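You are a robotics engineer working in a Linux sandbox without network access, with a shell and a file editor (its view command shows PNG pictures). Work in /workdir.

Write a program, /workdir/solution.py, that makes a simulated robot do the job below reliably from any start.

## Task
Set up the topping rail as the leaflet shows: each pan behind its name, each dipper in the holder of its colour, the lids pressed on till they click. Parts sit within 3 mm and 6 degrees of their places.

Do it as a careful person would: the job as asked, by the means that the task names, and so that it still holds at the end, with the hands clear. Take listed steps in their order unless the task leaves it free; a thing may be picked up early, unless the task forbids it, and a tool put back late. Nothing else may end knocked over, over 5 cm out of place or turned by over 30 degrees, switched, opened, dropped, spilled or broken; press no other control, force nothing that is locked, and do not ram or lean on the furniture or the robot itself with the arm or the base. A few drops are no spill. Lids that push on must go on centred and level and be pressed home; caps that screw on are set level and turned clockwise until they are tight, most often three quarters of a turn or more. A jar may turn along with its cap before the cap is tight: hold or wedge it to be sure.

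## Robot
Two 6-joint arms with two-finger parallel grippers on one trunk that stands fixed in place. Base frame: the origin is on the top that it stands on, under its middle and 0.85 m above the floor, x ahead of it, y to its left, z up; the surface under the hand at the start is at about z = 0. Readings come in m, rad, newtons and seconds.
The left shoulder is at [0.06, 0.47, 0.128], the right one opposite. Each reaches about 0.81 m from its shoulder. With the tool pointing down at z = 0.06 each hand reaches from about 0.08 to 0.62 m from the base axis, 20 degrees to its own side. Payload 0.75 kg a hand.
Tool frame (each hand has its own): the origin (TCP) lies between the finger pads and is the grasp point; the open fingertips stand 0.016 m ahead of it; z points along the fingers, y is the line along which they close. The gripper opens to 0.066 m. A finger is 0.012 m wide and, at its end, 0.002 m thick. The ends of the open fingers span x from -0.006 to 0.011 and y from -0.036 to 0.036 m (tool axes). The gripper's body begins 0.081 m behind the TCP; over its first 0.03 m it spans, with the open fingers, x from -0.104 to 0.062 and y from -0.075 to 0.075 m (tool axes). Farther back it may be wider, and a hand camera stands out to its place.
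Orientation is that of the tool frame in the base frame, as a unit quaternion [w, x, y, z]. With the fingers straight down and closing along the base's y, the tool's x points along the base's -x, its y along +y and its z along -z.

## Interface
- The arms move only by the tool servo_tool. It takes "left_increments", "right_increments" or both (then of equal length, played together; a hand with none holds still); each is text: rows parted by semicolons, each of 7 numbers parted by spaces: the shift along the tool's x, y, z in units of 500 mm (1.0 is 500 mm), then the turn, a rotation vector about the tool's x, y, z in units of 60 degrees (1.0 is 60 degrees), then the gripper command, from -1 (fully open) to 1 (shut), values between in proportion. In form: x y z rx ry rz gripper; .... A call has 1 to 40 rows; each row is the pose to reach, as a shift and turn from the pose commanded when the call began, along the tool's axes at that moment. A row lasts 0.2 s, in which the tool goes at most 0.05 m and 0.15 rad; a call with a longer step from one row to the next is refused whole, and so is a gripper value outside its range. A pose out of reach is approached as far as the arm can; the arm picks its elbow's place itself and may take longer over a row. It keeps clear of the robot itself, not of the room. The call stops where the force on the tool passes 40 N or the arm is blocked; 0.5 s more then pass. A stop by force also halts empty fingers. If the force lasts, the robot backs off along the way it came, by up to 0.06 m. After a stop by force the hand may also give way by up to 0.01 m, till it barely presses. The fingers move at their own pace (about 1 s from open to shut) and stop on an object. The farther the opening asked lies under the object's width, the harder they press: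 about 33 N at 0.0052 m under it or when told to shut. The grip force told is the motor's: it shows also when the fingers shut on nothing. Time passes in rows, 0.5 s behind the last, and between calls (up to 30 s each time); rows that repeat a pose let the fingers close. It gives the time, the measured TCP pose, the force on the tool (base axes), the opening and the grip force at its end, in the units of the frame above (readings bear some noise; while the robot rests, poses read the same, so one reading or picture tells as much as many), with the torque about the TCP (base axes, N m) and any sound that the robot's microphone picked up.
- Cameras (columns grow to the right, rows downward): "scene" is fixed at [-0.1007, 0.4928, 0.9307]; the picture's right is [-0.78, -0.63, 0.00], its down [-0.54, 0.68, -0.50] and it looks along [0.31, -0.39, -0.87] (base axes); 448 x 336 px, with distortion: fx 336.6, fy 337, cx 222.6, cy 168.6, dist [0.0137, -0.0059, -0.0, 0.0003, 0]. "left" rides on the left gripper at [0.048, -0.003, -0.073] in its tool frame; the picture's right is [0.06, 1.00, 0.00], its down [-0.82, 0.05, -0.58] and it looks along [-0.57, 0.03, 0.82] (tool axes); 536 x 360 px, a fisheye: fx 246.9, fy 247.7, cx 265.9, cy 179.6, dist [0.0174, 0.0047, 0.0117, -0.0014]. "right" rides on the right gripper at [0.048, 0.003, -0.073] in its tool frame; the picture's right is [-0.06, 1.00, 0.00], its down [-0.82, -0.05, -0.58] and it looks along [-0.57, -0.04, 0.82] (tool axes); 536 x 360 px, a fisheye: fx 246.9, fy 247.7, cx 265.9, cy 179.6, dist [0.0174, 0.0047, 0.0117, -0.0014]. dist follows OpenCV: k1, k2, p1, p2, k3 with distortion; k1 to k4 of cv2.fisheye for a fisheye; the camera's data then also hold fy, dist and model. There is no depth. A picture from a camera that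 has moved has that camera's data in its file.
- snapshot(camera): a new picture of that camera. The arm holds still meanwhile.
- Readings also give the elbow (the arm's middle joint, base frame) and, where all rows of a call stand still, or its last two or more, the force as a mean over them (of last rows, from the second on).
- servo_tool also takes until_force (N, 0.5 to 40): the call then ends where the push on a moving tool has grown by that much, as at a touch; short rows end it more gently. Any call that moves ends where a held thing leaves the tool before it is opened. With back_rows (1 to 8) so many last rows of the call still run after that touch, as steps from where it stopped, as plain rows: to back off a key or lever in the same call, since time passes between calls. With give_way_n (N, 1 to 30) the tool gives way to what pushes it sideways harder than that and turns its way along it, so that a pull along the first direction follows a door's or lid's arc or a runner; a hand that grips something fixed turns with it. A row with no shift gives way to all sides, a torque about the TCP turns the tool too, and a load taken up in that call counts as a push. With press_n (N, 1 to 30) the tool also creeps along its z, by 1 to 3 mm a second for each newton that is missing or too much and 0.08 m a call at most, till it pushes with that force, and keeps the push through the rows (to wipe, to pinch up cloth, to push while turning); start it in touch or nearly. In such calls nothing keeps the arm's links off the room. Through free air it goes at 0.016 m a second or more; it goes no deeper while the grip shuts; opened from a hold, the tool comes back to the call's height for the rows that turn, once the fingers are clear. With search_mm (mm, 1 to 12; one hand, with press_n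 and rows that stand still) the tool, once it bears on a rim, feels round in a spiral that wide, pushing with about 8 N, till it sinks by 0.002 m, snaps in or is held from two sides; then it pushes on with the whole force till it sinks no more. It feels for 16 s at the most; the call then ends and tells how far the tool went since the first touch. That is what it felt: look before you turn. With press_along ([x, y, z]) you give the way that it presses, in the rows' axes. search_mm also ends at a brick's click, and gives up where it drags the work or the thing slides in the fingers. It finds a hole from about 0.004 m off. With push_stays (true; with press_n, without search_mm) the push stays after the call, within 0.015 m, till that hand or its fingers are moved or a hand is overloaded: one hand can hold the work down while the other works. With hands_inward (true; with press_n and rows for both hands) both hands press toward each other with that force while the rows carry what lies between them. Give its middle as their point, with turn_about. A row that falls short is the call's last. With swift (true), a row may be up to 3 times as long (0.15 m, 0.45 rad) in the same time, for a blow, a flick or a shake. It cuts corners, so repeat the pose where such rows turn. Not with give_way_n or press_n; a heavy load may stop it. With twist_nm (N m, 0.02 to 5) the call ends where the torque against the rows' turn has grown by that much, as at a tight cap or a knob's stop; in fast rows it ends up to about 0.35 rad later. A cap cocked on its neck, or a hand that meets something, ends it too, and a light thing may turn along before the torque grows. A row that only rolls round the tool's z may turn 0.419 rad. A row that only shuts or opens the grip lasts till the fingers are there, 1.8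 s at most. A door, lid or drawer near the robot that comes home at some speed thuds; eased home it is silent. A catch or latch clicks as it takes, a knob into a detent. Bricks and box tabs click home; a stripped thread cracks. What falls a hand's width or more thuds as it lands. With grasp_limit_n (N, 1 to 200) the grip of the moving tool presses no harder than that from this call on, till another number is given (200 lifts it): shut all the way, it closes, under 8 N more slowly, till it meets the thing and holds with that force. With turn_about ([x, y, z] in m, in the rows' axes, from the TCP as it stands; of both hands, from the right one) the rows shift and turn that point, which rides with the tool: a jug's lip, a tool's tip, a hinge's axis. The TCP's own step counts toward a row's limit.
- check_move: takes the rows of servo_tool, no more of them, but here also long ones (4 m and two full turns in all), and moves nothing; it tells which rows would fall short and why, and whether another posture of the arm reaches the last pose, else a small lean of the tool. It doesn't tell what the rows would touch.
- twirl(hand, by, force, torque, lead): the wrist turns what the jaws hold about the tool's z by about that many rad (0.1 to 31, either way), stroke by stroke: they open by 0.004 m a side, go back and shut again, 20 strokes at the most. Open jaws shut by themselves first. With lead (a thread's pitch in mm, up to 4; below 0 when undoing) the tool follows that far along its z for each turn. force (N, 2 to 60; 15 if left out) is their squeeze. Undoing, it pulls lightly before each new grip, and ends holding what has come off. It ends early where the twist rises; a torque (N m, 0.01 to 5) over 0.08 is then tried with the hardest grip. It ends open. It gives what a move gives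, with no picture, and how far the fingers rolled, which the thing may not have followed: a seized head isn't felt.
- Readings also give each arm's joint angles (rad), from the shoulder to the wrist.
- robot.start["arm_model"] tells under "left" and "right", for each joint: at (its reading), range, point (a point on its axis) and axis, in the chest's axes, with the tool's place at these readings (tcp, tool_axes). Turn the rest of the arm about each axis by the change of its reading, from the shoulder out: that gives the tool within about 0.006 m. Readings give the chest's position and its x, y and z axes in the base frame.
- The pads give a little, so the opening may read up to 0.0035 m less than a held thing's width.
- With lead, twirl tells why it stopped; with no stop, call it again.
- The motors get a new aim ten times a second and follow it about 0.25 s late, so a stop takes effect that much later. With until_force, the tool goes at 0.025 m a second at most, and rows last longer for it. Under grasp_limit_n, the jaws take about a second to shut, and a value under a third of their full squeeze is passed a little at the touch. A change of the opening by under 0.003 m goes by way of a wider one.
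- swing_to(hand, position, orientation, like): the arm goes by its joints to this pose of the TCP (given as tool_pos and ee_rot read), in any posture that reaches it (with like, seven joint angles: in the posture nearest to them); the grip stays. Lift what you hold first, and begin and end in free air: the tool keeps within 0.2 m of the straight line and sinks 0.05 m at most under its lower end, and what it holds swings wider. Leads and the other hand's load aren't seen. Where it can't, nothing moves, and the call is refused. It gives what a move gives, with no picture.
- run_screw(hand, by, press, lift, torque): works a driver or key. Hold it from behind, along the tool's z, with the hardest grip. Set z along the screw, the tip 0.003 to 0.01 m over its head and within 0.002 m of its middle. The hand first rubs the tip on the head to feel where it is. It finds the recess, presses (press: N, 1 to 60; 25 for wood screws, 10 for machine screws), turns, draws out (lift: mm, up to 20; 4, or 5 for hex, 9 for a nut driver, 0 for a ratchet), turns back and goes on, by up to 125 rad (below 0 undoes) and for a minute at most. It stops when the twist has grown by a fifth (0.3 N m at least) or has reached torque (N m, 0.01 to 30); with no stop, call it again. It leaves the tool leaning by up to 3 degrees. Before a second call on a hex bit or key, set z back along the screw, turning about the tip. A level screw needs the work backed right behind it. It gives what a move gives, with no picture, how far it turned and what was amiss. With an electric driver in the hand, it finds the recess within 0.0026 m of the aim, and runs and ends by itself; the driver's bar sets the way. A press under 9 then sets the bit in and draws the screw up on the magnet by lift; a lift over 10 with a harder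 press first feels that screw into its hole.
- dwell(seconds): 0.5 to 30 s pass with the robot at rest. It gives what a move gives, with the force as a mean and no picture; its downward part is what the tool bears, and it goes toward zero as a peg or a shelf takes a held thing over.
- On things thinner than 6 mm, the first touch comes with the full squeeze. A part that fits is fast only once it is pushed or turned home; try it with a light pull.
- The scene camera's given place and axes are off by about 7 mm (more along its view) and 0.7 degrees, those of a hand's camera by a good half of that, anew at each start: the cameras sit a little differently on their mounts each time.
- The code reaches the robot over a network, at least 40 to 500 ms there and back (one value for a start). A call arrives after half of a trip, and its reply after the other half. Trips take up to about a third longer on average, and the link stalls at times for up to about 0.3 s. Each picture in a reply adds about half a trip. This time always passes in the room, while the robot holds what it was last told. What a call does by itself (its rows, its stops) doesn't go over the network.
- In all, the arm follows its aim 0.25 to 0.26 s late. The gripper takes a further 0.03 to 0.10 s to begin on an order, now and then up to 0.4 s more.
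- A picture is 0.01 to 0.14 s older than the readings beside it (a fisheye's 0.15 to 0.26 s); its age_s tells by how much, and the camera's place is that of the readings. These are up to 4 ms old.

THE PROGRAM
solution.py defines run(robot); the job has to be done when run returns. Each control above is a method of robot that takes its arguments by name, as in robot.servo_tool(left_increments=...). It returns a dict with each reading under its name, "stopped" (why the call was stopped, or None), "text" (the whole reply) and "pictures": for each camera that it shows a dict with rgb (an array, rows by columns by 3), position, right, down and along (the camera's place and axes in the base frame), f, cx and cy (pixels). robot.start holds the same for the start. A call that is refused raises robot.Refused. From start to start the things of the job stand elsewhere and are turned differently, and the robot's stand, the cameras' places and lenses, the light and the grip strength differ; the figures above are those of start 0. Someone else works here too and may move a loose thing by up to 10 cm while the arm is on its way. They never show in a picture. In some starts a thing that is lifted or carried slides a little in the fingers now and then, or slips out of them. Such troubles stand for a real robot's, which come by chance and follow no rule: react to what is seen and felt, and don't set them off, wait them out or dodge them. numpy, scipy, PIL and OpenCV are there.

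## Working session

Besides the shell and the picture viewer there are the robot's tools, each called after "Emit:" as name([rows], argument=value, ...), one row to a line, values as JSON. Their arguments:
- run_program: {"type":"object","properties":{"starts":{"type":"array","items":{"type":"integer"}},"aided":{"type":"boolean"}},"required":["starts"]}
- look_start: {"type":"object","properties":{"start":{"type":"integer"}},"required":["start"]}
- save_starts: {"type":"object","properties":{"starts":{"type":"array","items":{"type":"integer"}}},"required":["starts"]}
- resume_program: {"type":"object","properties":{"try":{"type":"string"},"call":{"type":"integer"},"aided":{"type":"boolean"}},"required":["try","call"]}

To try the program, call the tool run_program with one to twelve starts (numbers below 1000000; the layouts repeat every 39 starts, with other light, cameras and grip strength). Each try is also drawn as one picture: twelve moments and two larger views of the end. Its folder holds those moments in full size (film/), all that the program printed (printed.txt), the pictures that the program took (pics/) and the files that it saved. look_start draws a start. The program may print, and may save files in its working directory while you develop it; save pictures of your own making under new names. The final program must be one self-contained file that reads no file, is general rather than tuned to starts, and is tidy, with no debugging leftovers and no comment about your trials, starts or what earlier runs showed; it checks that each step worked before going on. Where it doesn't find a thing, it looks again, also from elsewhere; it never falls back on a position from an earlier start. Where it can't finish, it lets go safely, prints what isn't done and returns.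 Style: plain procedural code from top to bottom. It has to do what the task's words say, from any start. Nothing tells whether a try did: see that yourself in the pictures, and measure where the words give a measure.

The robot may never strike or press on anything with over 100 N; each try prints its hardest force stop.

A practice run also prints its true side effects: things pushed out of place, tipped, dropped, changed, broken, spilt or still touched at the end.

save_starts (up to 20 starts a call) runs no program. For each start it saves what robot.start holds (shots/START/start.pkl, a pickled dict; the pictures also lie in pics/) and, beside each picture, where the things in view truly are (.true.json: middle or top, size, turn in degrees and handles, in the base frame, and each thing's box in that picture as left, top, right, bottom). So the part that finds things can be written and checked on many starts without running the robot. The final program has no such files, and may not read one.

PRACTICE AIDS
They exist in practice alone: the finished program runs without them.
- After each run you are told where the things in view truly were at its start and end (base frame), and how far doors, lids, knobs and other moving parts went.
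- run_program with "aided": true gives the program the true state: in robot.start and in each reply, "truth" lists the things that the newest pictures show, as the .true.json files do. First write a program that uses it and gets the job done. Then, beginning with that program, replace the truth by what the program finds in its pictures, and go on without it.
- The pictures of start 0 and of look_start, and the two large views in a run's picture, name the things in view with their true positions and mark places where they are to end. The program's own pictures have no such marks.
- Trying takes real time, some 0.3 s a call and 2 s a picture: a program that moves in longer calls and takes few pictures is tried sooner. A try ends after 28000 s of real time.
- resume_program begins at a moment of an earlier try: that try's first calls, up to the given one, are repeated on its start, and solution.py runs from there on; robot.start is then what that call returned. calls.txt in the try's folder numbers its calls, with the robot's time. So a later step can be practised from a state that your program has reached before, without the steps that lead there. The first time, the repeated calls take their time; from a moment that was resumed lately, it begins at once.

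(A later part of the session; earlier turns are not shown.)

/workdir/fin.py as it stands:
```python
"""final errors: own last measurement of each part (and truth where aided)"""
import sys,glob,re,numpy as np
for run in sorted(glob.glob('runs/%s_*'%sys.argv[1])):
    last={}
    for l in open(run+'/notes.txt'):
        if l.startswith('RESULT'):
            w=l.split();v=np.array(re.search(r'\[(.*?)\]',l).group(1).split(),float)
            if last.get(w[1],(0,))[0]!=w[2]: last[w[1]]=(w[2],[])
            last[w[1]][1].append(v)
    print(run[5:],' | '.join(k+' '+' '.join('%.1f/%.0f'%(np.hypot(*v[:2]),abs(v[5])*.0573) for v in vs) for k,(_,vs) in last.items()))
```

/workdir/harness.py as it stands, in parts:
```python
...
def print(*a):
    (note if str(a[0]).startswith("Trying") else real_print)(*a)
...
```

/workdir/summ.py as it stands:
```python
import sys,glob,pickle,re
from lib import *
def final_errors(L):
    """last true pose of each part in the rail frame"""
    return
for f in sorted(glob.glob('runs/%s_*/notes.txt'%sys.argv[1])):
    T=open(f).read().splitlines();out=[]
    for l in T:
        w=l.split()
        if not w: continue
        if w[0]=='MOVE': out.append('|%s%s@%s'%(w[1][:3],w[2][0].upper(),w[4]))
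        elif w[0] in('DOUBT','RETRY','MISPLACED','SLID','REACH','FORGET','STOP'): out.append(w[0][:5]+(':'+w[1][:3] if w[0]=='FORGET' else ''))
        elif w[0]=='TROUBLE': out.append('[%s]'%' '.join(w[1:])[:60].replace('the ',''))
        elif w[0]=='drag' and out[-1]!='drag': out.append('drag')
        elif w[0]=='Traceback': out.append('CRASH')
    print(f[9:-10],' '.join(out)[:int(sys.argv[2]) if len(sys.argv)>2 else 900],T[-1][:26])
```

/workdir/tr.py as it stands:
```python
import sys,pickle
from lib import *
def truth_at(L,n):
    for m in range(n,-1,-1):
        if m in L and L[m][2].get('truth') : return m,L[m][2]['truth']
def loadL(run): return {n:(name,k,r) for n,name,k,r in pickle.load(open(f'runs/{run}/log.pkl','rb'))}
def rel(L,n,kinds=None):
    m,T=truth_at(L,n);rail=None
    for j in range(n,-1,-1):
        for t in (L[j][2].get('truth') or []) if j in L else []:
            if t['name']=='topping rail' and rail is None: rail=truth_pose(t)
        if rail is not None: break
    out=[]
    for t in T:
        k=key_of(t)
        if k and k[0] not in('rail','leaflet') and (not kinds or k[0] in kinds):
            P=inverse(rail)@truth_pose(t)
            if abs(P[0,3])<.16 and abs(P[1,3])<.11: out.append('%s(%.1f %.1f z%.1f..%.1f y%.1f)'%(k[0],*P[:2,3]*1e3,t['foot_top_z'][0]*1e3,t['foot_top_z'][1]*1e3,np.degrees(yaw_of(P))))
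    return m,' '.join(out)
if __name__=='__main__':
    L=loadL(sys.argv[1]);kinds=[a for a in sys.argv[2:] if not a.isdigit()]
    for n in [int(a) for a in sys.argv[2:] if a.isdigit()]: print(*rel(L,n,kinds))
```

```bash
cd /workdir; export OMP_NUM_THREADS=1 OPENBLAS_NUM_THREADS=1; python3 summ.py 021 1000 | sed -E 's/(\|[a-z]{3}[LR]@[0-9]+ )+(\|[a-z]{3}[LR]@[0-9]+ )/\2/g'; python3 fin.py 021 | cut -c1-150
```

```text
start121 |pacR@121 FORGE:pac [125 pack isn't where it was] |pacR@141 SLID |lidR@435 SLID |dipR@599 DOUBT calls 640 cpu 161 MB 346 {
start123 |panL@286 FORGE:pan [290 pan isn't where it was] |dipR@499 SLID |dipR@540 SLID SLID SLID SLID [570 dipper can't be set in with this grip] |dipR@580 FORGE:dip [584 dipper isn't where it was] calls 701 cpu 310 MB 412 {
start125 |pacR@88 SLID |lidR@418 SLID |dipR@560 calls 593 cpu 156 MB 347 {
start126 |barR@153 FORGE:bar [184 no hand can bring bar to its place] FORGE:bar [207 no hand can bring bar to its place] |barR@288 STOP [298 right arm was stopped: stopped in row 11 (right hand] FORGE:bar |barR@383 STOP [394 right arm was stopped: stopped in row 9 (right hand)] FORGE:bar FORGE:bar [412 no hand can bring bar to its place] calls 660 cpu 517 MB 552 {
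start127 |pacL@120 FORGE:pac [129 pack isn't where it was] |pacR@143 SLID |dipR@575 calls 608 cpu 154 MB 347 {
start130 |pacR@138 SLID SLID SLID SLID DOUBT MISPL drag |dipR@583 calls 616 cpu 157 MB 350 {
start132 |pacL@84 SLID |pacR@117 STOP [128 right arm was stopped: stopped in row 10 (right hand] FORGE:pac |pacL@142 DOUBT MISPL drag |barL@233 STOP [247 left arm was stopped: stopped in row 9 (left hand): ] FORGE:bar |barL@263 STOP [274 left arm was stopped: stopped in row 11 (left hand):] FORGE:bar |barR@332 RETRY SLID DOUBT MISPL |barR@398 [407 fingers didn't get to bar] |lidR@568 SLID |lidL@670 SLID |dipR@706 DOUBT MISPL |dipR@819 calls 859 cpu 200 MB 343 {
start134 |pacR@125 DOUBT |panL@327 FORGE:pan [330 pan isn't where it was] REACH |lidR@475 RETRY |dipR@597 DOUBT calls 643 cpu 165 MB 346 {
start135 |pacR@118 SLID |dipR@516 DOUBT MISPL DOUBT |dipR@609 calls 641 cpu 157 MB 346 {
start138 |dipR@508 DOUBT calls 554 cpu 153 MB 347 {
start139 |panL@239 FORGE:pan [243 pan isn't where it was] |dipR@561 DOUBT calls 603 cpu 161 MB 347 {
start140 |barR@148 DOUBT MISPL |dipR@529 DOUBT calls 572 cpu 155 MB 343 {
021_start121 pack 1.5/1 0.4/0 | bar 1.3/0 1.2/1 | pan 0.8/0 0.8/0 1.0/0 | lid 1.6/0 1.5/0 1.1/0 | dipper 0.3/1
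021_start123 pack 0.4/0 1.6/2 | bar 1.5/0 1.3/0 | pan 1.2/0 0.4/0 1.6/0 | lid 1.9/0 1.3/0 1.6/1 | dipper 0.0/1 0.9/1
021_start125 pack 1.8/1 0.4/0 | bar 0.9/0 1.2/1 | pan 1.4/0 1.0/0 1.8/0 | lid 1.9/0 1.9/1 1.7/0 | dipper 1.6/1 0.6/0 0.9/4
021_start126 pack 0.9/1 1.7/1 | bar 1.0/0
021_start127 pack 0.9/1 1.3/0 | bar 1.5/0 1.1/1 | pan 1.4/1 1.0/0 1.3/0 | lid 1.2/0 0.9/0 1.3/1 | dipper 1.0/2 0.4/3 0.3/1
021_start130 pack 1.0/1 1.8/1 | bar 1.2/0 1.6/0 | pan 0.8/0 2.2/1 0.8/0 | lid 0.6/1 2.0/0 1.7/1 | dipper 0.4/2 0.3/1 1.2/0
021_start132 pack 1.4/1 1.4/0 | bar 0.5/0 1.3/0 | pan 0.7/0 0.2/0 0.7/0 | lid 2.0/0 1.9/0 0.9/0 | dipper 1.4/0 1.5/1 1.0/1
021_start134 pack 2.1/0 | bar 1.3/0 1.6/1 | pan 0.2/1 0.8/1 1.4/0 | lid 0.9/1 1.4/0 2.0/0 | dipper 0.3/2
021_start135 pack 1.2/1 1.4/1 | bar 0.8/0 1.1/0 | pan 0.9/0 0.9/0 0.8/0 | lid 1.3/0 0.9/0 1.5/0 | dipper 1.3/1 0.7/1 1.5/2
021_start138 pack 0.7/0 1.4/0 | bar 1.4/0 0.5/0 | pan 0.4/0 1.1/0 0.8/0 | lid 1.5/0 0.4/0 1.6/0 | dipper 1.2/2
021_start139 pack 0.8/1 1.4/0 | bar 1.5/0 0.6/0 | pan 1.3/0 1.0/0 0.6/1 | lid 0.9/0 0.7/0 1.3/1 | dipper 2.2/1
021_start140 pack 0.4/1 1.3/0 | bar 0.2/0 1.3/0 | pan 0.7/0 0.1/0 1.0/0 | lid 2.1/0 1.6/0 1.6/0 | dipper 1.5/0
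```

```bash
cd /workdir; export OMP_NUM_THREADS=1 OPENBLAS_NUM_THREADS=1; awk '/MOVE dipper right call 540/{f=1} f' runs/021_start123/notes.txt | grep -vE "^(  cand|  settle|rail|search)" | head -40 | cut -c1-140; python3 - <<'E'
from tr import *
L=loadL('021_start123')
for n in range(545,590):
    if L[n][0]=='snapshot':
        print(n,[ (t['centre'],t['foot_top_z'],t['yaw']) for t in L[n][2]['truth'] if t['name']=='dipper' and (t['foot_top_z'][0]!=.022)])
E
```

```text
MOVE dipper right call 540 [ 303.7 -235.     6.1] to [-90.  -60.2  22. ] tool [  3.7  17.4 109. ] [-0.3  0.  -0.9] bank 0
locate dipper 545 0.74 [ 0.1 -0.3  0.   0.2  3.1 -1.1] [ 303.8 -235.3    6.1]
locate dipper 547 0.70 [ 0.1 -0.1  0.   0.   0.4 14. ] [ 303.8 -235.1    6.1]
  down [ 0.7 -0.4 -1.1 -5.   3.   3.8]
locate dipper 549 0.73 [-0.9 -0.2  0.  -0.2  2.3  3. ] [ 303.  -235.2    6.1]
shut 0.0097 32.9
hold dipper 552 0.67 [ 0.7 -0.1  0.1  0.9  5.5  1. ]
  went 553 [ 1.1 -0.3 -2.9  6.3 10.9  0.8]
hold dipper 554 0.64 [ 0.1 -0.1 -0.   0.9  1.   0.3]
line up 0 [ 13.    0.4 -18.8   4.6   9.5   0.4]
hold dipper 558 0.62 [-0.1 -0.  -0.   0.2 -0.3 -0. ]
SLID dipper 558 0.72 [  4.6   1.4   2.9 -13.1  51.7  -3.8]
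line up 1 [ -0.1   0.3   1.2 -53.3   9.8   2.7]
hold dipper 560 0.42 [-0.2 -0.  -0.1  0.2 -1.2 -0. ]
SLID dipper 560 0.70 [  6.1   2.6   0.6 -24.6  48.8  -4.4]
line up 2 [  0.3  -0.5  -3.  -49.2  26.    1.1]
hold dipper 565 0.41 [ 0.5  0.2  0.1 -1.5  2.9 -0.2]
SLID dipper 565 0.68 [  5.1   3.4  -1.3 -31.7  17.9  -7.9]
line up 3 [  0.   -2.8  -6.6 -27.6  35.6  -1.5]
hold dipper 570 0.35 [ 0.2  0.   0.1 -0.2  1.3  0. ]
SLID dipper 570 0.66 [  5.    5.1   1.  -53.7  42.8  -2.1]
TROUBLE 570 the dipper can't be set in with this grip
Trying again, as the dipper can't be set in with this grip.
  went 573 [-0.7 -1.2 -0.6 -7.   3.8 -2.2]
hold dipper 574 0.29 [-0.1  0.5  0.1 -4.2 -0.7 -0.8]
plan dipper [0.7]
MOVE dipper right call 580 [ 303.  -235.2    6.1] to [-90.  -60.2  22. ] tool [ -1.4  17.4 110.1] [-0.3  0.  -1. ] bank 0
locate dipper 584 0.33 [ 1.6  2.1  0.  -0.8  3.4 22.8] [ 304.6 -233.2    6.2]
FORGET dipper black [ 303.  -235.2    6.1]
TROUBLE 584 the dipper isn't where it was
Trying again, as the dipper isn't where it was.
way left 4 0.3
tour no free way for the left hand
calls 701 cpu 310 MB 412 {'servo_tool': 1359, 'snapshot': 463, 'check_move': 51}
545 [([0.305, -0.233, 0.064], [0.006, 0.121], -100.0)]
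547 [([0.305, -0.233, 0.064], [0.006, 0.121], -100.0)]
549 [([0.305, -0.233, 0.064], [0.006, 0.121], -100.0)]
552 [([0.306, -0.233, 0.119], [0.061, 0.177], -100.0)]
554 [([0.279, 0.07, 0.115], [0.057, 0.173], -86.0)]
558 [([0.292, 0.071, 0.097], [0.039, 0.154], -86.0)]
560 [([0.291, 0.068, 0.099], [0.041, 0.158], -86.0)]
565 [([0.29, 0.067, 0.096], [0.036, 0.155], -86.0)]
570 [([0.288, 0.063, 0.093], [0.033, 0.154], -85.0)]
571 [([0.288, 0.063, 0.093], [0.033, 0.154], -85.0)]
574 [([0.297, -0.242, 0.114], [0.053, 0.176], -98.0)]
584 [([0.359, -0.273, 0.026], [0.002, 0.051], -101.0)]
585 [([0.359, -0.273, 0.026], [0.002, 0.051], -101.0)]
588 [([0.359, -0.273, 0.026], [0.002, 0.051], -101.0)]
```

```bash
cd /workdir; grep -E "^(MOVE bar|STOP|plan bar|relay|TROUBLE|found (bar|leaf)|way|REACH)" runs/021_start126/notes.txt | cut -c1-260 | head -30; echo;  grep -E -B4 "^(STOP)" runs/021_start132/notes.txt | cut -c1-230; grep -E "^MOVE (bar|pack)" runs/021_start132/notes.txt | cut -c1-200
```

```text
found leaflet None [ 561.4 -104.     4. ] -88 tilt 1.3 2.19
found bar None [ 260.2 -415.6    4.8] 101 tilt 0.4 1.88
found bar None [146.7  64.6  -9.1] 33 tilt 0.5 1.52
plan bar [1.7 1.7 inf inf]
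MOVE bar right call 153 [ 260.2 -415.6    4.8] to [-45.   27.3  71. ] tool [ 0.  -9.5 20. ] [ 0.  0. -1.] bank 20
plan bar [inf]
relay [] 0
TROUBLE 184 no hand can bring the bar to its place
found bar None [ 343.  -162.6    2. ] 0 tilt 1.3 1.49
plan bar [inf]
relay [] 0
TROUBLE 207 no hand can bring the bar to its place
found bar None [ 375.8 -254.7   70.5] 89 tilt 11.9 1.50
plan bar [0.]
MOVE bar right call 288 [ 375.8 -254.7   70.5] to [45.  27.3 71. ] tool [ 0.   2.5 20. ] [ 0.  0. -1.] bank 0
STOP 298 right stopped in row 11 (right hand): the held thing left the tool; the commanded pose is now the measured one []
TROUBLE 298 the right arm was stopped: stopped in row 11 (right hand): the held thing left the tool; the commanded pose is now the measured one
found bar None [ 373.9 -259.7   71.1] 89 tilt 12.3 1.50
plan bar [0.3]
MOVE bar right call 383 [ 373.9 -259.7   71.1] to [45.  27.3 71. ] tool [ 0.  -2.5 20. ] [ 0.  0. -1.] bank 0
STOP 394 right stopped in row 9 (right hand): the held thing left the tool; the commanded pose is now the measured one []
TROUBLE 394 the right arm was stopped: stopped in row 9 (right hand): the held thing left the tool; the commanded pose is now the measured one
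found bar None [ 567.5 -235.4   -3.9] 5 tilt 3.3 1.49
plan bar [inf]
relay [] 0
TROUBLE 412 no hand can bring the bar to its place
found bar None [ 420.6 -211.    71. ] 178 tilt 9.3 1.49

locate pack 124 0.85 [ 0.6 -0.6 -0.1 -0.1  2.5 -1.5] [144.5  98.2  -0.4]
  down [-0.2  0.1  1.4  2.8 -1.2  3.6]
locate pack 126 0.85 [-0.1 -0.3 -0.  -1.2  2.5 -0.2] [144.5  97.9  -0.4]
shut 0.0534 26.1
STOP 128 right stopped in row 10 (right hand): the held thing left the tool; the commanded pose is now the measured one []
--
  down [-1.   1.5 -1.7 -1.   0.7  1.6]
locate bar 243 0.84 [-0.1  0.  -0.2  0.4  0.4  3.3] [133.9 -49.3  -0. ]
shut 0.0129 25.7
hold bar 246 0.80 [ 0.8 -0.  -0.2  0.3  8.4 -1.9]
STOP 247 left stopped in row 9 (left hand): the held thing left the tool; the commanded pose is now the measured one []
--
locate bar 270 0.78 [ -1.1   0.7  -0.3   0.8   0.5 -13.7] [137.8 -54.4   1.7]
  down [-0.4 -0.9  1.6 -6.2 -3.  -0.9]
locate bar 272 0.74 [ 0.7 -0.5 -0.5  1.4  1.4  7.8] [138.5 -54.9   1.2]
shut 0.0129 26.2
STOP 274 left stopped in row 11 (left hand): the held thing left the tool; the commanded pose is now the measured one []
MOVE pack left call 84 [250.1 290.2   6.2] to [-62.6  27.3   6. ] tool [-39.7   0.   26.3] [ 0.1 -0.  -1. ] bank 0
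MOVE pack right call 117 [143.9  98.8  -0.3] to [62.6 27.3  6. ] tool [-39.7   0.   26.3] [ 0.1 -0.  -1. ] bank 0
MOVE pack left call 142 [145.5  99.8  -0.1] to [62.6 27.3  6. ] tool [-45.6   0.   25.4] [ 0.5 -0.  -0.8] bank 0
MOVE bar left call 233 [135.1 -49.7   0.5] to [-45.   27.3  71. ] tool [ 0.   2.5 20. ] [ 0.  0. -1.] bank 0
MOVE bar left call 263 [138.9 -55.1   2.1] to [-45.   27.3  71. ] tool [ 0.  -2.5 20. ] [ 0.  0. -1.] bank 0
MOVE bar left call 291 [141.5 -54.9   4.6] to [-45.   27.3  71. ] tool [ 0.   9.5 20. ] [ 0.  0. -1.] bank 0
MOVE bar right call 332 [ 128.3 -182.8    2. ] to [45.  27.3 71. ] tool [ 0.  -5.8 20.4] [-0.   0.2 -1. ] bank 0
MOVE bar right call 398 [377.   -9.6  81.5] to [45.  27.3 71. ] tool [ 0.  -5.8 20.4] [-0.   0.2 -1. ] bank 0
MOVE bar right call 410 [378.   -8.9  80. ] to [45.  27.3 71. ] tool [ -0.  -12.9  21.4] [ 0.   0.2 -1. ] bank 0
```

```bash
cd /workdir; ls; wc -l src/*; cat src/a_base.py src/b_arm.py src/c_shapes.py
```

```text
P0.pkl
ba.py
ba0.pkl
ba1.pkl
ba1.py
bart.py
body.py
body2.pkl
body3.py
body4.py
body5.py
build.py
cal.pkl
cal0.py
capt.py
capv.py
chg.py
data.py
dbgway.py
ed.py
errs.pkl
exp1.py
exp2.py
exp3.py
exp4.py
exp5.py
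explib.py
fin.py
fr.py
harness.py
holderr.py
jl.py
kin.py
kincal0.py
kincal1.py
kincal2.py
leaf.py
lib.py
lidshift.py
mont.py
movetest.py
mv.py
p0.txt
p1.txt
packs.py
partfit.py
pics
plantest.py
railfit.py
runs
shots
show.py
solution.py
src
src_ba
src_v1
src_v2
src_v3
src_v4
start0
summ.py
t.py
tr.py
up.py
v
vis.py
x1.py
x2.py
x3.py
x4.py
   72 src/a_base.py
   73 src/b_arm.py
  185 src/c_shapes.py
  181 src/d_see.py
   65 src/e_find.py
  322 src/f_move.py
  266 src/g_survey.py
  194 src/h_plan.py
  319 src/i_work.py
  177 src/j_run.py
 1854 total
from itertools import islice, product

import cv2
import numpy as np
from scipy.optimize import linear_sum_assignment
from scipy.spatial.transform import Rotation

HANDS = ("left", "right")
SIDE, OTHER = {"left": 1.0, "right": -1.0}, {"left": "right", "right": "left"}
UP = np.array([0.0, 0.0, 1.0])


# ---------------------------------------------------------------- poses (4 x 4 matrices)

def pose(place=(0.0, 0.0, 0.0), turn=None):
    T = np.eye(4)
    T[:3, 3] = place
    if turn is not None:
        T[:3, :3] = turn
    return T


def spin(axis, angle):
    """Rotation matrix about axis 0, 1 or 2."""
    c, s = np.cos(angle), np.sin(angle)
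    i, j = (axis + 1) % 3, (axis + 2) % 3
    R = np.eye(3)
    R[i, i], R[i, j], R[j, i], R[j, j] = c, -s, s, c
    return R


def flat(x, y, z, yaw=0.0):
    return pose((x, y, z), spin(2, yaw))


def inverse(T):
    return pose(-T[:3, :3].T @ T[:3, 3], T[:3, :3].T)


def carry(T, points):
    return np.asarray(points) @ T[:3, :3].T + T[:3, 3]


def nudged(T, step):
    """T shifted by step[:3] and turned about its own origin by step[3:], in the outer axes."""
    return pose(T[:3, 3] + step[:3], Rotation.from_rotvec(step[3:]).as_matrix() @ T[:3, :3])


def gap(A, B):
    """The step that takes B to A."""
    return np.r_[A[:3, 3] - B[:3, 3], Rotation.from_matrix(A[:3, :3] @ B[:3, :3].T).as_rotvec()]


def raised(T, height):
    return pose(T[:3, 3] + height * UP, T[:3, :3])


def yaw_of(T):
    return np.arctan2(T[1, 0] - T[0, 1], T[0, 0] + T[1, 1])


def tilt_of(T):
    return np.arccos(np.clip(T[2, 2], -1, 1))


def unit(v):
    return v / (np.linalg.norm(v, axis=-1, keepdims=True) + 1e-12)


def pointing(yaw, lean=0.0, bank=0.0):
    """Tool axes: fingers down, the camera facing along yaw, the fingers leaning that way by lean."""
    return spin(2, yaw) @ np.diag([-1.0, 1.0, -1.0]) @ spin(1, -lean) @ spin(0, bank)
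# ---------------------------------------------------------------- the arms
# An arm's errors are 17 numbers: six joint offsets, the camera's step on its mount (six),
# and the shift (three) and tilt (two) of the arm's foot.

SHOULDER = {hand: np.array([0.06, 0.47 * SIDE[hand], 0.128]) for hand in HANDS}
UPPER_ARM, FOREARM, WRIST_TO_TCP = np.array([0.05955, 0.0, 0.3]), 0.3, 0.1998
JOINT_LOW = np.array([-3.054, -1.815, 0.035, -3.054, -1.832, -3.054])
JOINT_HIGH = np.array([3.054, 1.221, 3.106, 3.054, 2.199, 3.054])
ERROR_SIZES = np.array([15, 6, 5, 50, 40, 40, 4, 3.5, 5, 5, 5, 3, 6, 3, 1, 4, 7]) * 1e-3
MOUNT = {hand: pose((0.0479, -0.003 * SIDE[hand], -0.073),
                    spin(2, -0.0605 * SIDE[hand]) @ spin(1, -0.6126) @ spin(2, np.pi / 2)) for hand in HANDS}


def elbow_and_tool(hand, joints):
    turn = -SIDE[hand]
    upper = spin(2, turn * joints[0]) @ spin(1, joints[1])
    fore = upper @ spin(1, joints[2])
    axes = fore @ spin(2, turn * joints[3]) @ spin(1, joints[4]) @ spin(2, turn * joints[5])
    elbow = SHOULDER[hand] + upper @ UPPER_ARM
    return elbow, pose(elbow + FOREARM * fore[:, 2] + WRIST_TO_TCP * axes[:, 2], axes)


def tool_at(hand, joints):
    return elbow_and_tool(hand, joints)[1]


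def joints_at(hand, T):
    """Elbow-up joint angles for a tool pose; the arm is straight where the pose is out of reach."""
    turn, upper = -SIDE[hand], np.linalg.norm(UPPER_ARM)
    wrist = T[:3, 3] - WRIST_TO_TCP * T[:3, 2] - SHOULDER[hand]
    bend = np.arccos(np.clip((wrist @ wrist - upper ** 2 - FOREARM ** 2) / (2 * upper * FOREARM), -1, 1))
    crank, waist = np.arctan2(UPPER_ARM[0], UPPER_ARM[2]), np.arctan2(wrist[1], wrist[0])
    shoulder = (np.arctan2(np.hypot(*wrist[:2]), wrist[2]) - crank
                - np.arctan2(FOREARM * np.sin(bend), upper + FOREARM * np.cos(bend)))
    M = (spin(2, waist) @ spin(1, shoulder + bend + crank)).T @ T[:3, :3]
    return np.array([turn * waist, shoulder, bend + crank, turn * np.arctan2(M[1, 2], M[0, 2]),
                     np.arccos(np.clip(M[2, 2], -1, 1)), turn * np.arctan2(M[2, 1], -M[2, 0])])


def footing(hand, errors):
    return nudged(pose(SHOULDER[hand]), np.r_[errors[12:], 0]) @ pose(-SHOULDER[hand])


def true_tool(hand, joints, errors):
    return footing(hand, errors) @ tool_at(hand, joints + errors[:6])


def true_mount(hand, errors):
    return nudged(MOUNT[hand], errors[6:12])


def true_camera(hand, joints, errors):
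    return true_tool(hand, joints, errors) @ true_mount(hand, errors)


def motor_joints(hand, T, errors):
    """What the motors have to read for the tool to be truly at T."""
    return joints_at(hand, inverse(footing(hand, errors)) @ T) - errors[:6]


# A finger's cross sections: z, least x, greatest x, inner y and outer y (from the tip's inner face).
FINGER = np.array([[0.016, -0.0035, 0.0085, 0.0003, 0.002], [0.0, -0.009, 0.012, 0.0018, 0.0085],
                   [-0.02, -0.016, 0.016, 0.0038, 0.018], [-0.03, -0.02, 0.02, 0.0048, 0.022],
                   [-0.05, -0.028, 0.029, 0.0068, 0.026], [-0.075, -0.028, 0.029, 0.0075, 0.026]])
FINGERTIP, WIDEST = 0.016, 0.066


def finger_points(opening, side, levels=14):
    z = np.linspace(FINGERTIP, FINGER[-1, 0], levels)
    x0, x1, y0, y1 = (np.interp(-z, -FINGER[:, 0], FINGER[:, k]) for k in (1, 2, 3, 4))
    return np.vstack([np.c_[x, side * (opening / 2 + y), z] for x in (x0, (x0 + x1) / 2, x1) for y in (y0, y1)])




# ---------------------------------------------------------------- shapes
# A shape's edges are rows of: point, direction, the normals of the two faces that meet there
# (zero on see-through things), the edge's rounding, and 1 where it shows only as an outline.

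def edge_rows(points, along, first=(0, 0, 0), second=(0, 0, 0), rounding=0.0, outline_only=0):
    n = len(points)
    vectors = [np.broadcast_to(np.asarray(v, float), (n, 3)) for v in (points, along, first, second)]
    return np.c_[np.hstack(vectors), np.full(n, rounding), np.full(n, outline_only)]


def line(a, b, step=0.004, **faces):
    a, b = np.array(a, float), np.array(b, float)
    n = max(2, int(round(np.linalg.norm(b - a) / step)))
    return edge_rows(a + (b - a) * (np.arange(n)[:, None] + 0.5) / n, unit(b - a), **faces)


def circle(x, y, z, radius, cap=0, wall=0, outline_only=0, n=24):
    """cap and wall give the signs of the flat face's and the round face's normals."""
    angle = (np.arange(n) + 0.5) * 2 * np.pi / n
    out = np.c_[np.cos(angle), np.sin(angle), np.zeros(n)]
    return edge_rows([x, y, z] + radius * out, np.cross(UP, out), cap * UP, wall * out, 0.0, outline_only)


def rounded_frame(a, b, radius, z, step=0.004):
    rows = []
    for k in range(4):
        R = spin(2, k * np.pi / 2)
        u, v = (a, b) if k % 2 == 0 else (b, a)
        rows.append(line(R @ [u, radius - v, z], R @ [u, v - radius, z], step))
        rows.append(circle(*(R @ [u - radius, v - radius, z]), radius, n=12)[3 * k:3 * k + 3])
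    return np.vstack(rows)


def box_edges(low, high, rounding=0.0, step=0.004, outline_only=0):
    ends, rows = (np.array(low) + rounding, np.array(high) - rounding), []
    for k in range(3):
        i, j = (k + 1) % 3, (k + 2) % 3
        for u in (0, 1):
            for v in (0, 1):
                a, b = ends[0].copy(), ends[1].copy()
                a[i] = b[i] = ends[u][i]
                a[j] = b[j] = ends[v][j]
                rows.append(line(a, b, np.broadcast_to(step, 3)[k], first=np.eye(3)[i] * (2 * u - 1), second=np.eye(3)[j] * (2 * v - 1),
                                 rounding=rounding, outline_only=outline_only))
    return np.vstack(rows)


def bevelled_edges(low, high, bevel, step):
    """The edges of a box on which each face meets a bevel."""
    rows, sharp = [], box_edges(low + bevel, high - bevel, 0.0, step)
    points, along, first, second = (sharp[:, k:k + 3] for k in (0, 3, 6, 9))
    for face in (first, second):
        rows.append(edge_rows(points + bevel * face, along, face, unit(first + second)))
    return np.vstack(rows)


def patch(half_x, half_y, z, x=0.0, y=0.0, count=(4, 5)):
    u, v = np.meshgrid(np.linspace(-half_x, half_x, count[0]), np.linspace(-half_y, half_y, count[1]))
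    return np.c_[x + u.ravel(), y + v.ravel(), np.full(u.size, z)]


def box(half_x, half_y, bottom, top, x=0.0, y=0.0):
    return np.array([x - half_x, y - half_y, bottom]), np.array([x + half_x, y + half_y, top])


def shell(low, high, step=0.016):
    axes = [np.linspace(a, b, max(2, int(np.ceil((b - a) / step)) + 1)) for a, b in zip(low, high)]
    grid = np.stack(np.meshgrid(*axes), -1).reshape(-1, 3)
    return grid[((grid == low) | (grid == high)).any(1)]


# The rail's frame: x runs along it from the black holder to the red one, y from the holders to the well.
RIM, FLOOR, LEDGE, WELL_Y, HOLDER_Y, POCKET_X, POCKET_FLOOR = 0.085, 0.006, 0.022, 0.0273, -0.0602, 0.045, 0.071
SLOT_X = {"black": -0.09, "yellow": 0.0, "red": 0.09}
PACK_X, PAN_SEAT, LID_SEAT = 0.0626, 0.0355, 0.0465
FLANGE, PLATE, GRIP_Y = 0.0525, 0.008, 0.0174


def rail_shape():
    end, inner_end, wall, inner_wall, front = 0.1404, 0.1287, 0.0606, 0.0485, -0.0882
    rows = [line([-end, front, z], [end, front, z], 0.009) for z in (0, LEDGE)]
    rows.append(line([-end, WELL_Y + wall, 0], [end, WELL_Y + wall, 0], 0.012))
    for s in (-1, 1):
        outside, inside, lip = WELL_Y + s * wall, WELL_Y + s * inner_wall, WELL_Y + s * 0.0574
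        rows += [line([-end, outside, RIM], [end, outside, RIM], 0.005),
                 line([-inner_end, inside, FLOOR], [inner_end, inside, FLOOR], 0.012),
                 line([s * end, WELL_Y - wall, RIM], [s * end, WELL_Y + wall, RIM], 0.005),
                 line([s * inner_end, WELL_Y - inner_wall, RIM], [s * inner_end, WELL_Y + inner_wall, RIM], 0.005),
                 line([s * inner_end, WELL_Y - inner_wall, FLOOR], [s * inner_end, WELL_Y + inner_wall, FLOOR], 0.01),
                 line([s * end, front, LEDGE], [s * end, WELL_Y - wall, LEDGE], 0.007),
                 line([s * end, front, 0], [s * end, WELL_Y + wall, 0], 0.012),
                 line([s * end, WELL_Y - wall, LEDGE], [s * end, WELL_Y - wall, RIM], 0.008),
                 line([s * end, WELL_Y + wall, 0], [s * end, WELL_Y + wall, RIM], 0.01)]
        stops = [-inner_end, -POCKET_X - 0.0075, -POCKET_X + 0.0075, POCKET_X - 0.0075, POCKET_X + 0.0075, inner_end]
        for k in range(5):
            y = lip if k % 2 else inside
            rows.append(line([stops[k], y, RIM], [stops[k + 1], y, RIM], 0.005))
        rows += [line([x, inside, RIM], [x, lip, RIM], 0.003) for x in stops[1:5]]
    for x in SLOT_X.values():
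        rows += [circle(x, HOLDER_Y, z, radius, cap, side, 1)
                 for z, cap in ((0.034, 1), (LEDGE, -1)) for radius, side in ((0.024, 1), (0.021, -1))]
    walls = [box(end, (wall - inner_wall) / 2, 0, RIM, y=WELL_Y + s * (wall + inner_wall) / 2) for s in (-1, 1)]
    walls += [box((end - inner_end) / 2, wall, 0, RIM, s * (end + inner_end) / 2, WELL_Y) for s in (-1, 1)]
    walls += [box(end, 0.0275, 0, LEDGE, y=-0.0607), box(end, wall, 0, FLOOR, y=WELL_Y)]
    edges = np.vstack(rows)
    marks = [("edge", edges[edges[:, 2] == z][::3], weight) for z, weight in ((RIM, 1.0), (LEDGE, 0.5))]
    marks += [(colour, circle(SLOT_X[colour], HOLDER_Y, 0.027, 0.0225, n=12), 0.2) for colour in ("red", "yellow")]
    return {"edges": edges, "opaque": walls, "solid": walls + [box(0.115, 0.024, 0, 0.034, y=HOLDER_Y)], "marks": marks}


def leaflet_shape():
    """An easel: the origin is the middle of the sheet's lower edge, and it leans back along y."""
    corners = np.array([[-0.21, 0.135, 0.265], [-0.21, 0, 0], [0.21, 0, 0], [0.21, 0.135, 0.265]])
    fronts = np.r_[np.arange(0, 0.08, 0.008), 0.08, 0.1, 0.12, 0.14]
    steps = [box(0.212, 0.1 - y / 2, 0, 1.97 * back, y=0.1 + y / 2) for y, back in zip(fronts, fronts[1:])]
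    sheet = np.vstack([patch(0.2, 0, z, y=z / 1.97, count=(12, 1)) for z in (0.012, 0.055)])
    beside = np.vstack([patch(0.2, 0, 0.012, y=-0.02, count=(8, 1)), patch(0.228, 0.01, 0.012, count=(2, 4))])
    return {"edges": np.vstack([line(a, b, 0.008) for a, b in zip(corners, corners[1:])]), "opaque": steps[2::2],
            "solid": steps, "marks": [("edge", line(corners[1], corners[2], 0.012), 0.6), ("paper", sheet, 0.6),
                                      ("paper", beside, -0.5)]}


def pack_shape():
    body, cap = box(0.0545, 0.0268, 0, 0.022), box(0.003, 0.006, 0.005, 0.017, 0.057)
    return {"edges": box_edges(*body, 0.004, outline_only=1), "opaque": [box(0.052, 0.024, 0.002, 0.02)],
            "solid": [body, cap],
            "marks": [("edge", rounded_frame(0.054, 0.026, 0.004, 0.019, 0.008), 0.3),
                      ("blue", patch(0.049, 0.022, 0.019, count=(7, 4)), 0.8),
                      ("blue", rounded_frame(0.066, 0.039, 0.01, 0.019, 0.02), -0.5)]}


def bar_shape():
    body = box(0.007, 0.057, 0, 0.014)
    sides = [np.vstack([line([x, -0.057, z], [x, 0.057, z], 0.008) for x in (-0.007, 0.007)]) for z in (0, 0.012)]
    ends = np.vstack([line([-0.006, y, 0.012], [0.006, y, 0.012]) for y in (-0.057, 0.057)])
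    beyond = np.vstack([line([x, s * 0.065, 0.012], [x, s * 0.085, 0.012], 0.007)
                        for x in (-0.007, 0.007) for s in (-1, 1)])
    middle = patch(0.002, 0.05, 0.012, count=(2, 6))
    return {"edges": bevelled_edges(*body, 0.0008, (0.0016, 0.005, 0.004)), "opaque": [box(0.0064, 0.0564, 0.0006, 0.0134)], "solid": [body],
            "marks": [("edge", sides[0], 0.4), ("edge", sides[1], 0.8), ("edge", ends, 0.3), ("edge", beyond, -0.5),
                      ("green", middle, -0.5), ("blue", middle, -0.5)]}


def pan_shape(colour):
    flange, food = (0.0443, 0.0543, 0.014, FLANGE), (0.0314, 0.0414, 0.0065, 0.03)
    return {"edges": np.vstack([rounded_frame(*flange), rounded_frame(*food)]),
            "opaque": [box(0.029, 0.039, 0.003, 0.026)], "solid": [box(0.0443, 0.0543, 0, 0.053)],
            "marks": [("edge", rounded_frame(*flange, 0.01), 0.4), ("edge", rounded_frame(*food, 0.01), 0.3),
                      (colour, patch(0.026, 0.036, 0.03, count=(5, 6)), 0.8),
                      (colour, rounded_frame(0.046, 0.056, 0.01, 0.03, 0.02), -0.6)]}


def lid_shape():
    plate, plug, handle = (0.0441, 0.0541, 0.014), (0.0339, 0.0439, 0.008), box(0.0064, 0.0193, PLATE, 0.0273)
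    rows = [rounded_frame(*plate, PLATE), rounded_frame(*plug, 0.0058), box_edges(*handle, 0.0003, 0.003)]
    return {"edges": np.vstack(rows), "opaque": [handle], "solid": [box(0.0441, 0.0541, 0, PLATE + 0.001), handle],
            "marks": [("edge", rounded_frame(*plate, PLATE, 0.01), 0.6), ("edge", rounded_frame(*plug, PLATE, 0.01), 0.3),
                      ("edge", rounded_frame(0.0065, 0.0195, 0.001, 0.027, 0.006), 0.3),
                      ("white", patch(0.003, 0.016, 0.027, count=(2, 6)), 0.3),
                      ("white", rounded_frame(0.022, 0.034, 0.005, 0.027, 0.015), -0.2)]}


def dipper_shape(colour):
    grip = box(0.0076, 0.005, 0.0712, 0.1153, y=GRIP_Y)
    rows = [circle(0, 0, 0.0297, 0.0183, 1, 1), circle(0, 0, 0.0005, 0.0188, -1, 1, 1), box_edges(*grip, 0.0022, 0.003, 1)]
    rows += [line([x, GRIP_Y, 0.035], [x, GRIP_Y, 0.068]) for x in (-0.0064, 0.0064)]
    heights = (0.085, 0.105)
    on_grip = np.vstack([patch(0.003, 0.001, z, y=GRIP_Y, count=(3, 2)) for z in heights])
    around = np.vstack([circle(0, GRIP_Y, z, 0.025, n=8) for z in heights])
    return {"edges": np.vstack(rows), "opaque": [box(0.006, 0.004, 0.073, 0.113, y=GRIP_Y), box(0.013, 0.013, 0, 0.027)],
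            "solid": [box(0.019, 0.019, 0, 0.03), box(0.0095, 0.008, 0.03, 0.1153, y=GRIP_Y)],
            "marks": [("edge", circle(0, 0, 0.03, 0.0183), 0.8), (colour, on_grip, 0.7), (colour, around, -0.4)]}


SHAPES = {("rail", None): rail_shape(), ("leaflet", None): leaflet_shape(), ("pack", None): pack_shape(),
          ("bar", None): bar_shape(), ("lid", None): lid_shape(),
          **{("pan", colour): pan_shape(colour) for colour in SLOT_X},
          **{("dipper", colour): dipper_shape(colour) for colour in SLOT_X}}
for entry in SHAPES.values():
    entry["hull"] = np.vstack([shell(low, high, 0.02) for low, high in entry["solid"]])
    entry["core"] = np.vstack([shell(0.8 * low + 0.2 * high, 0.2 * low + 0.8 * high, 0.02) for low, high in entry["solid"]])
```

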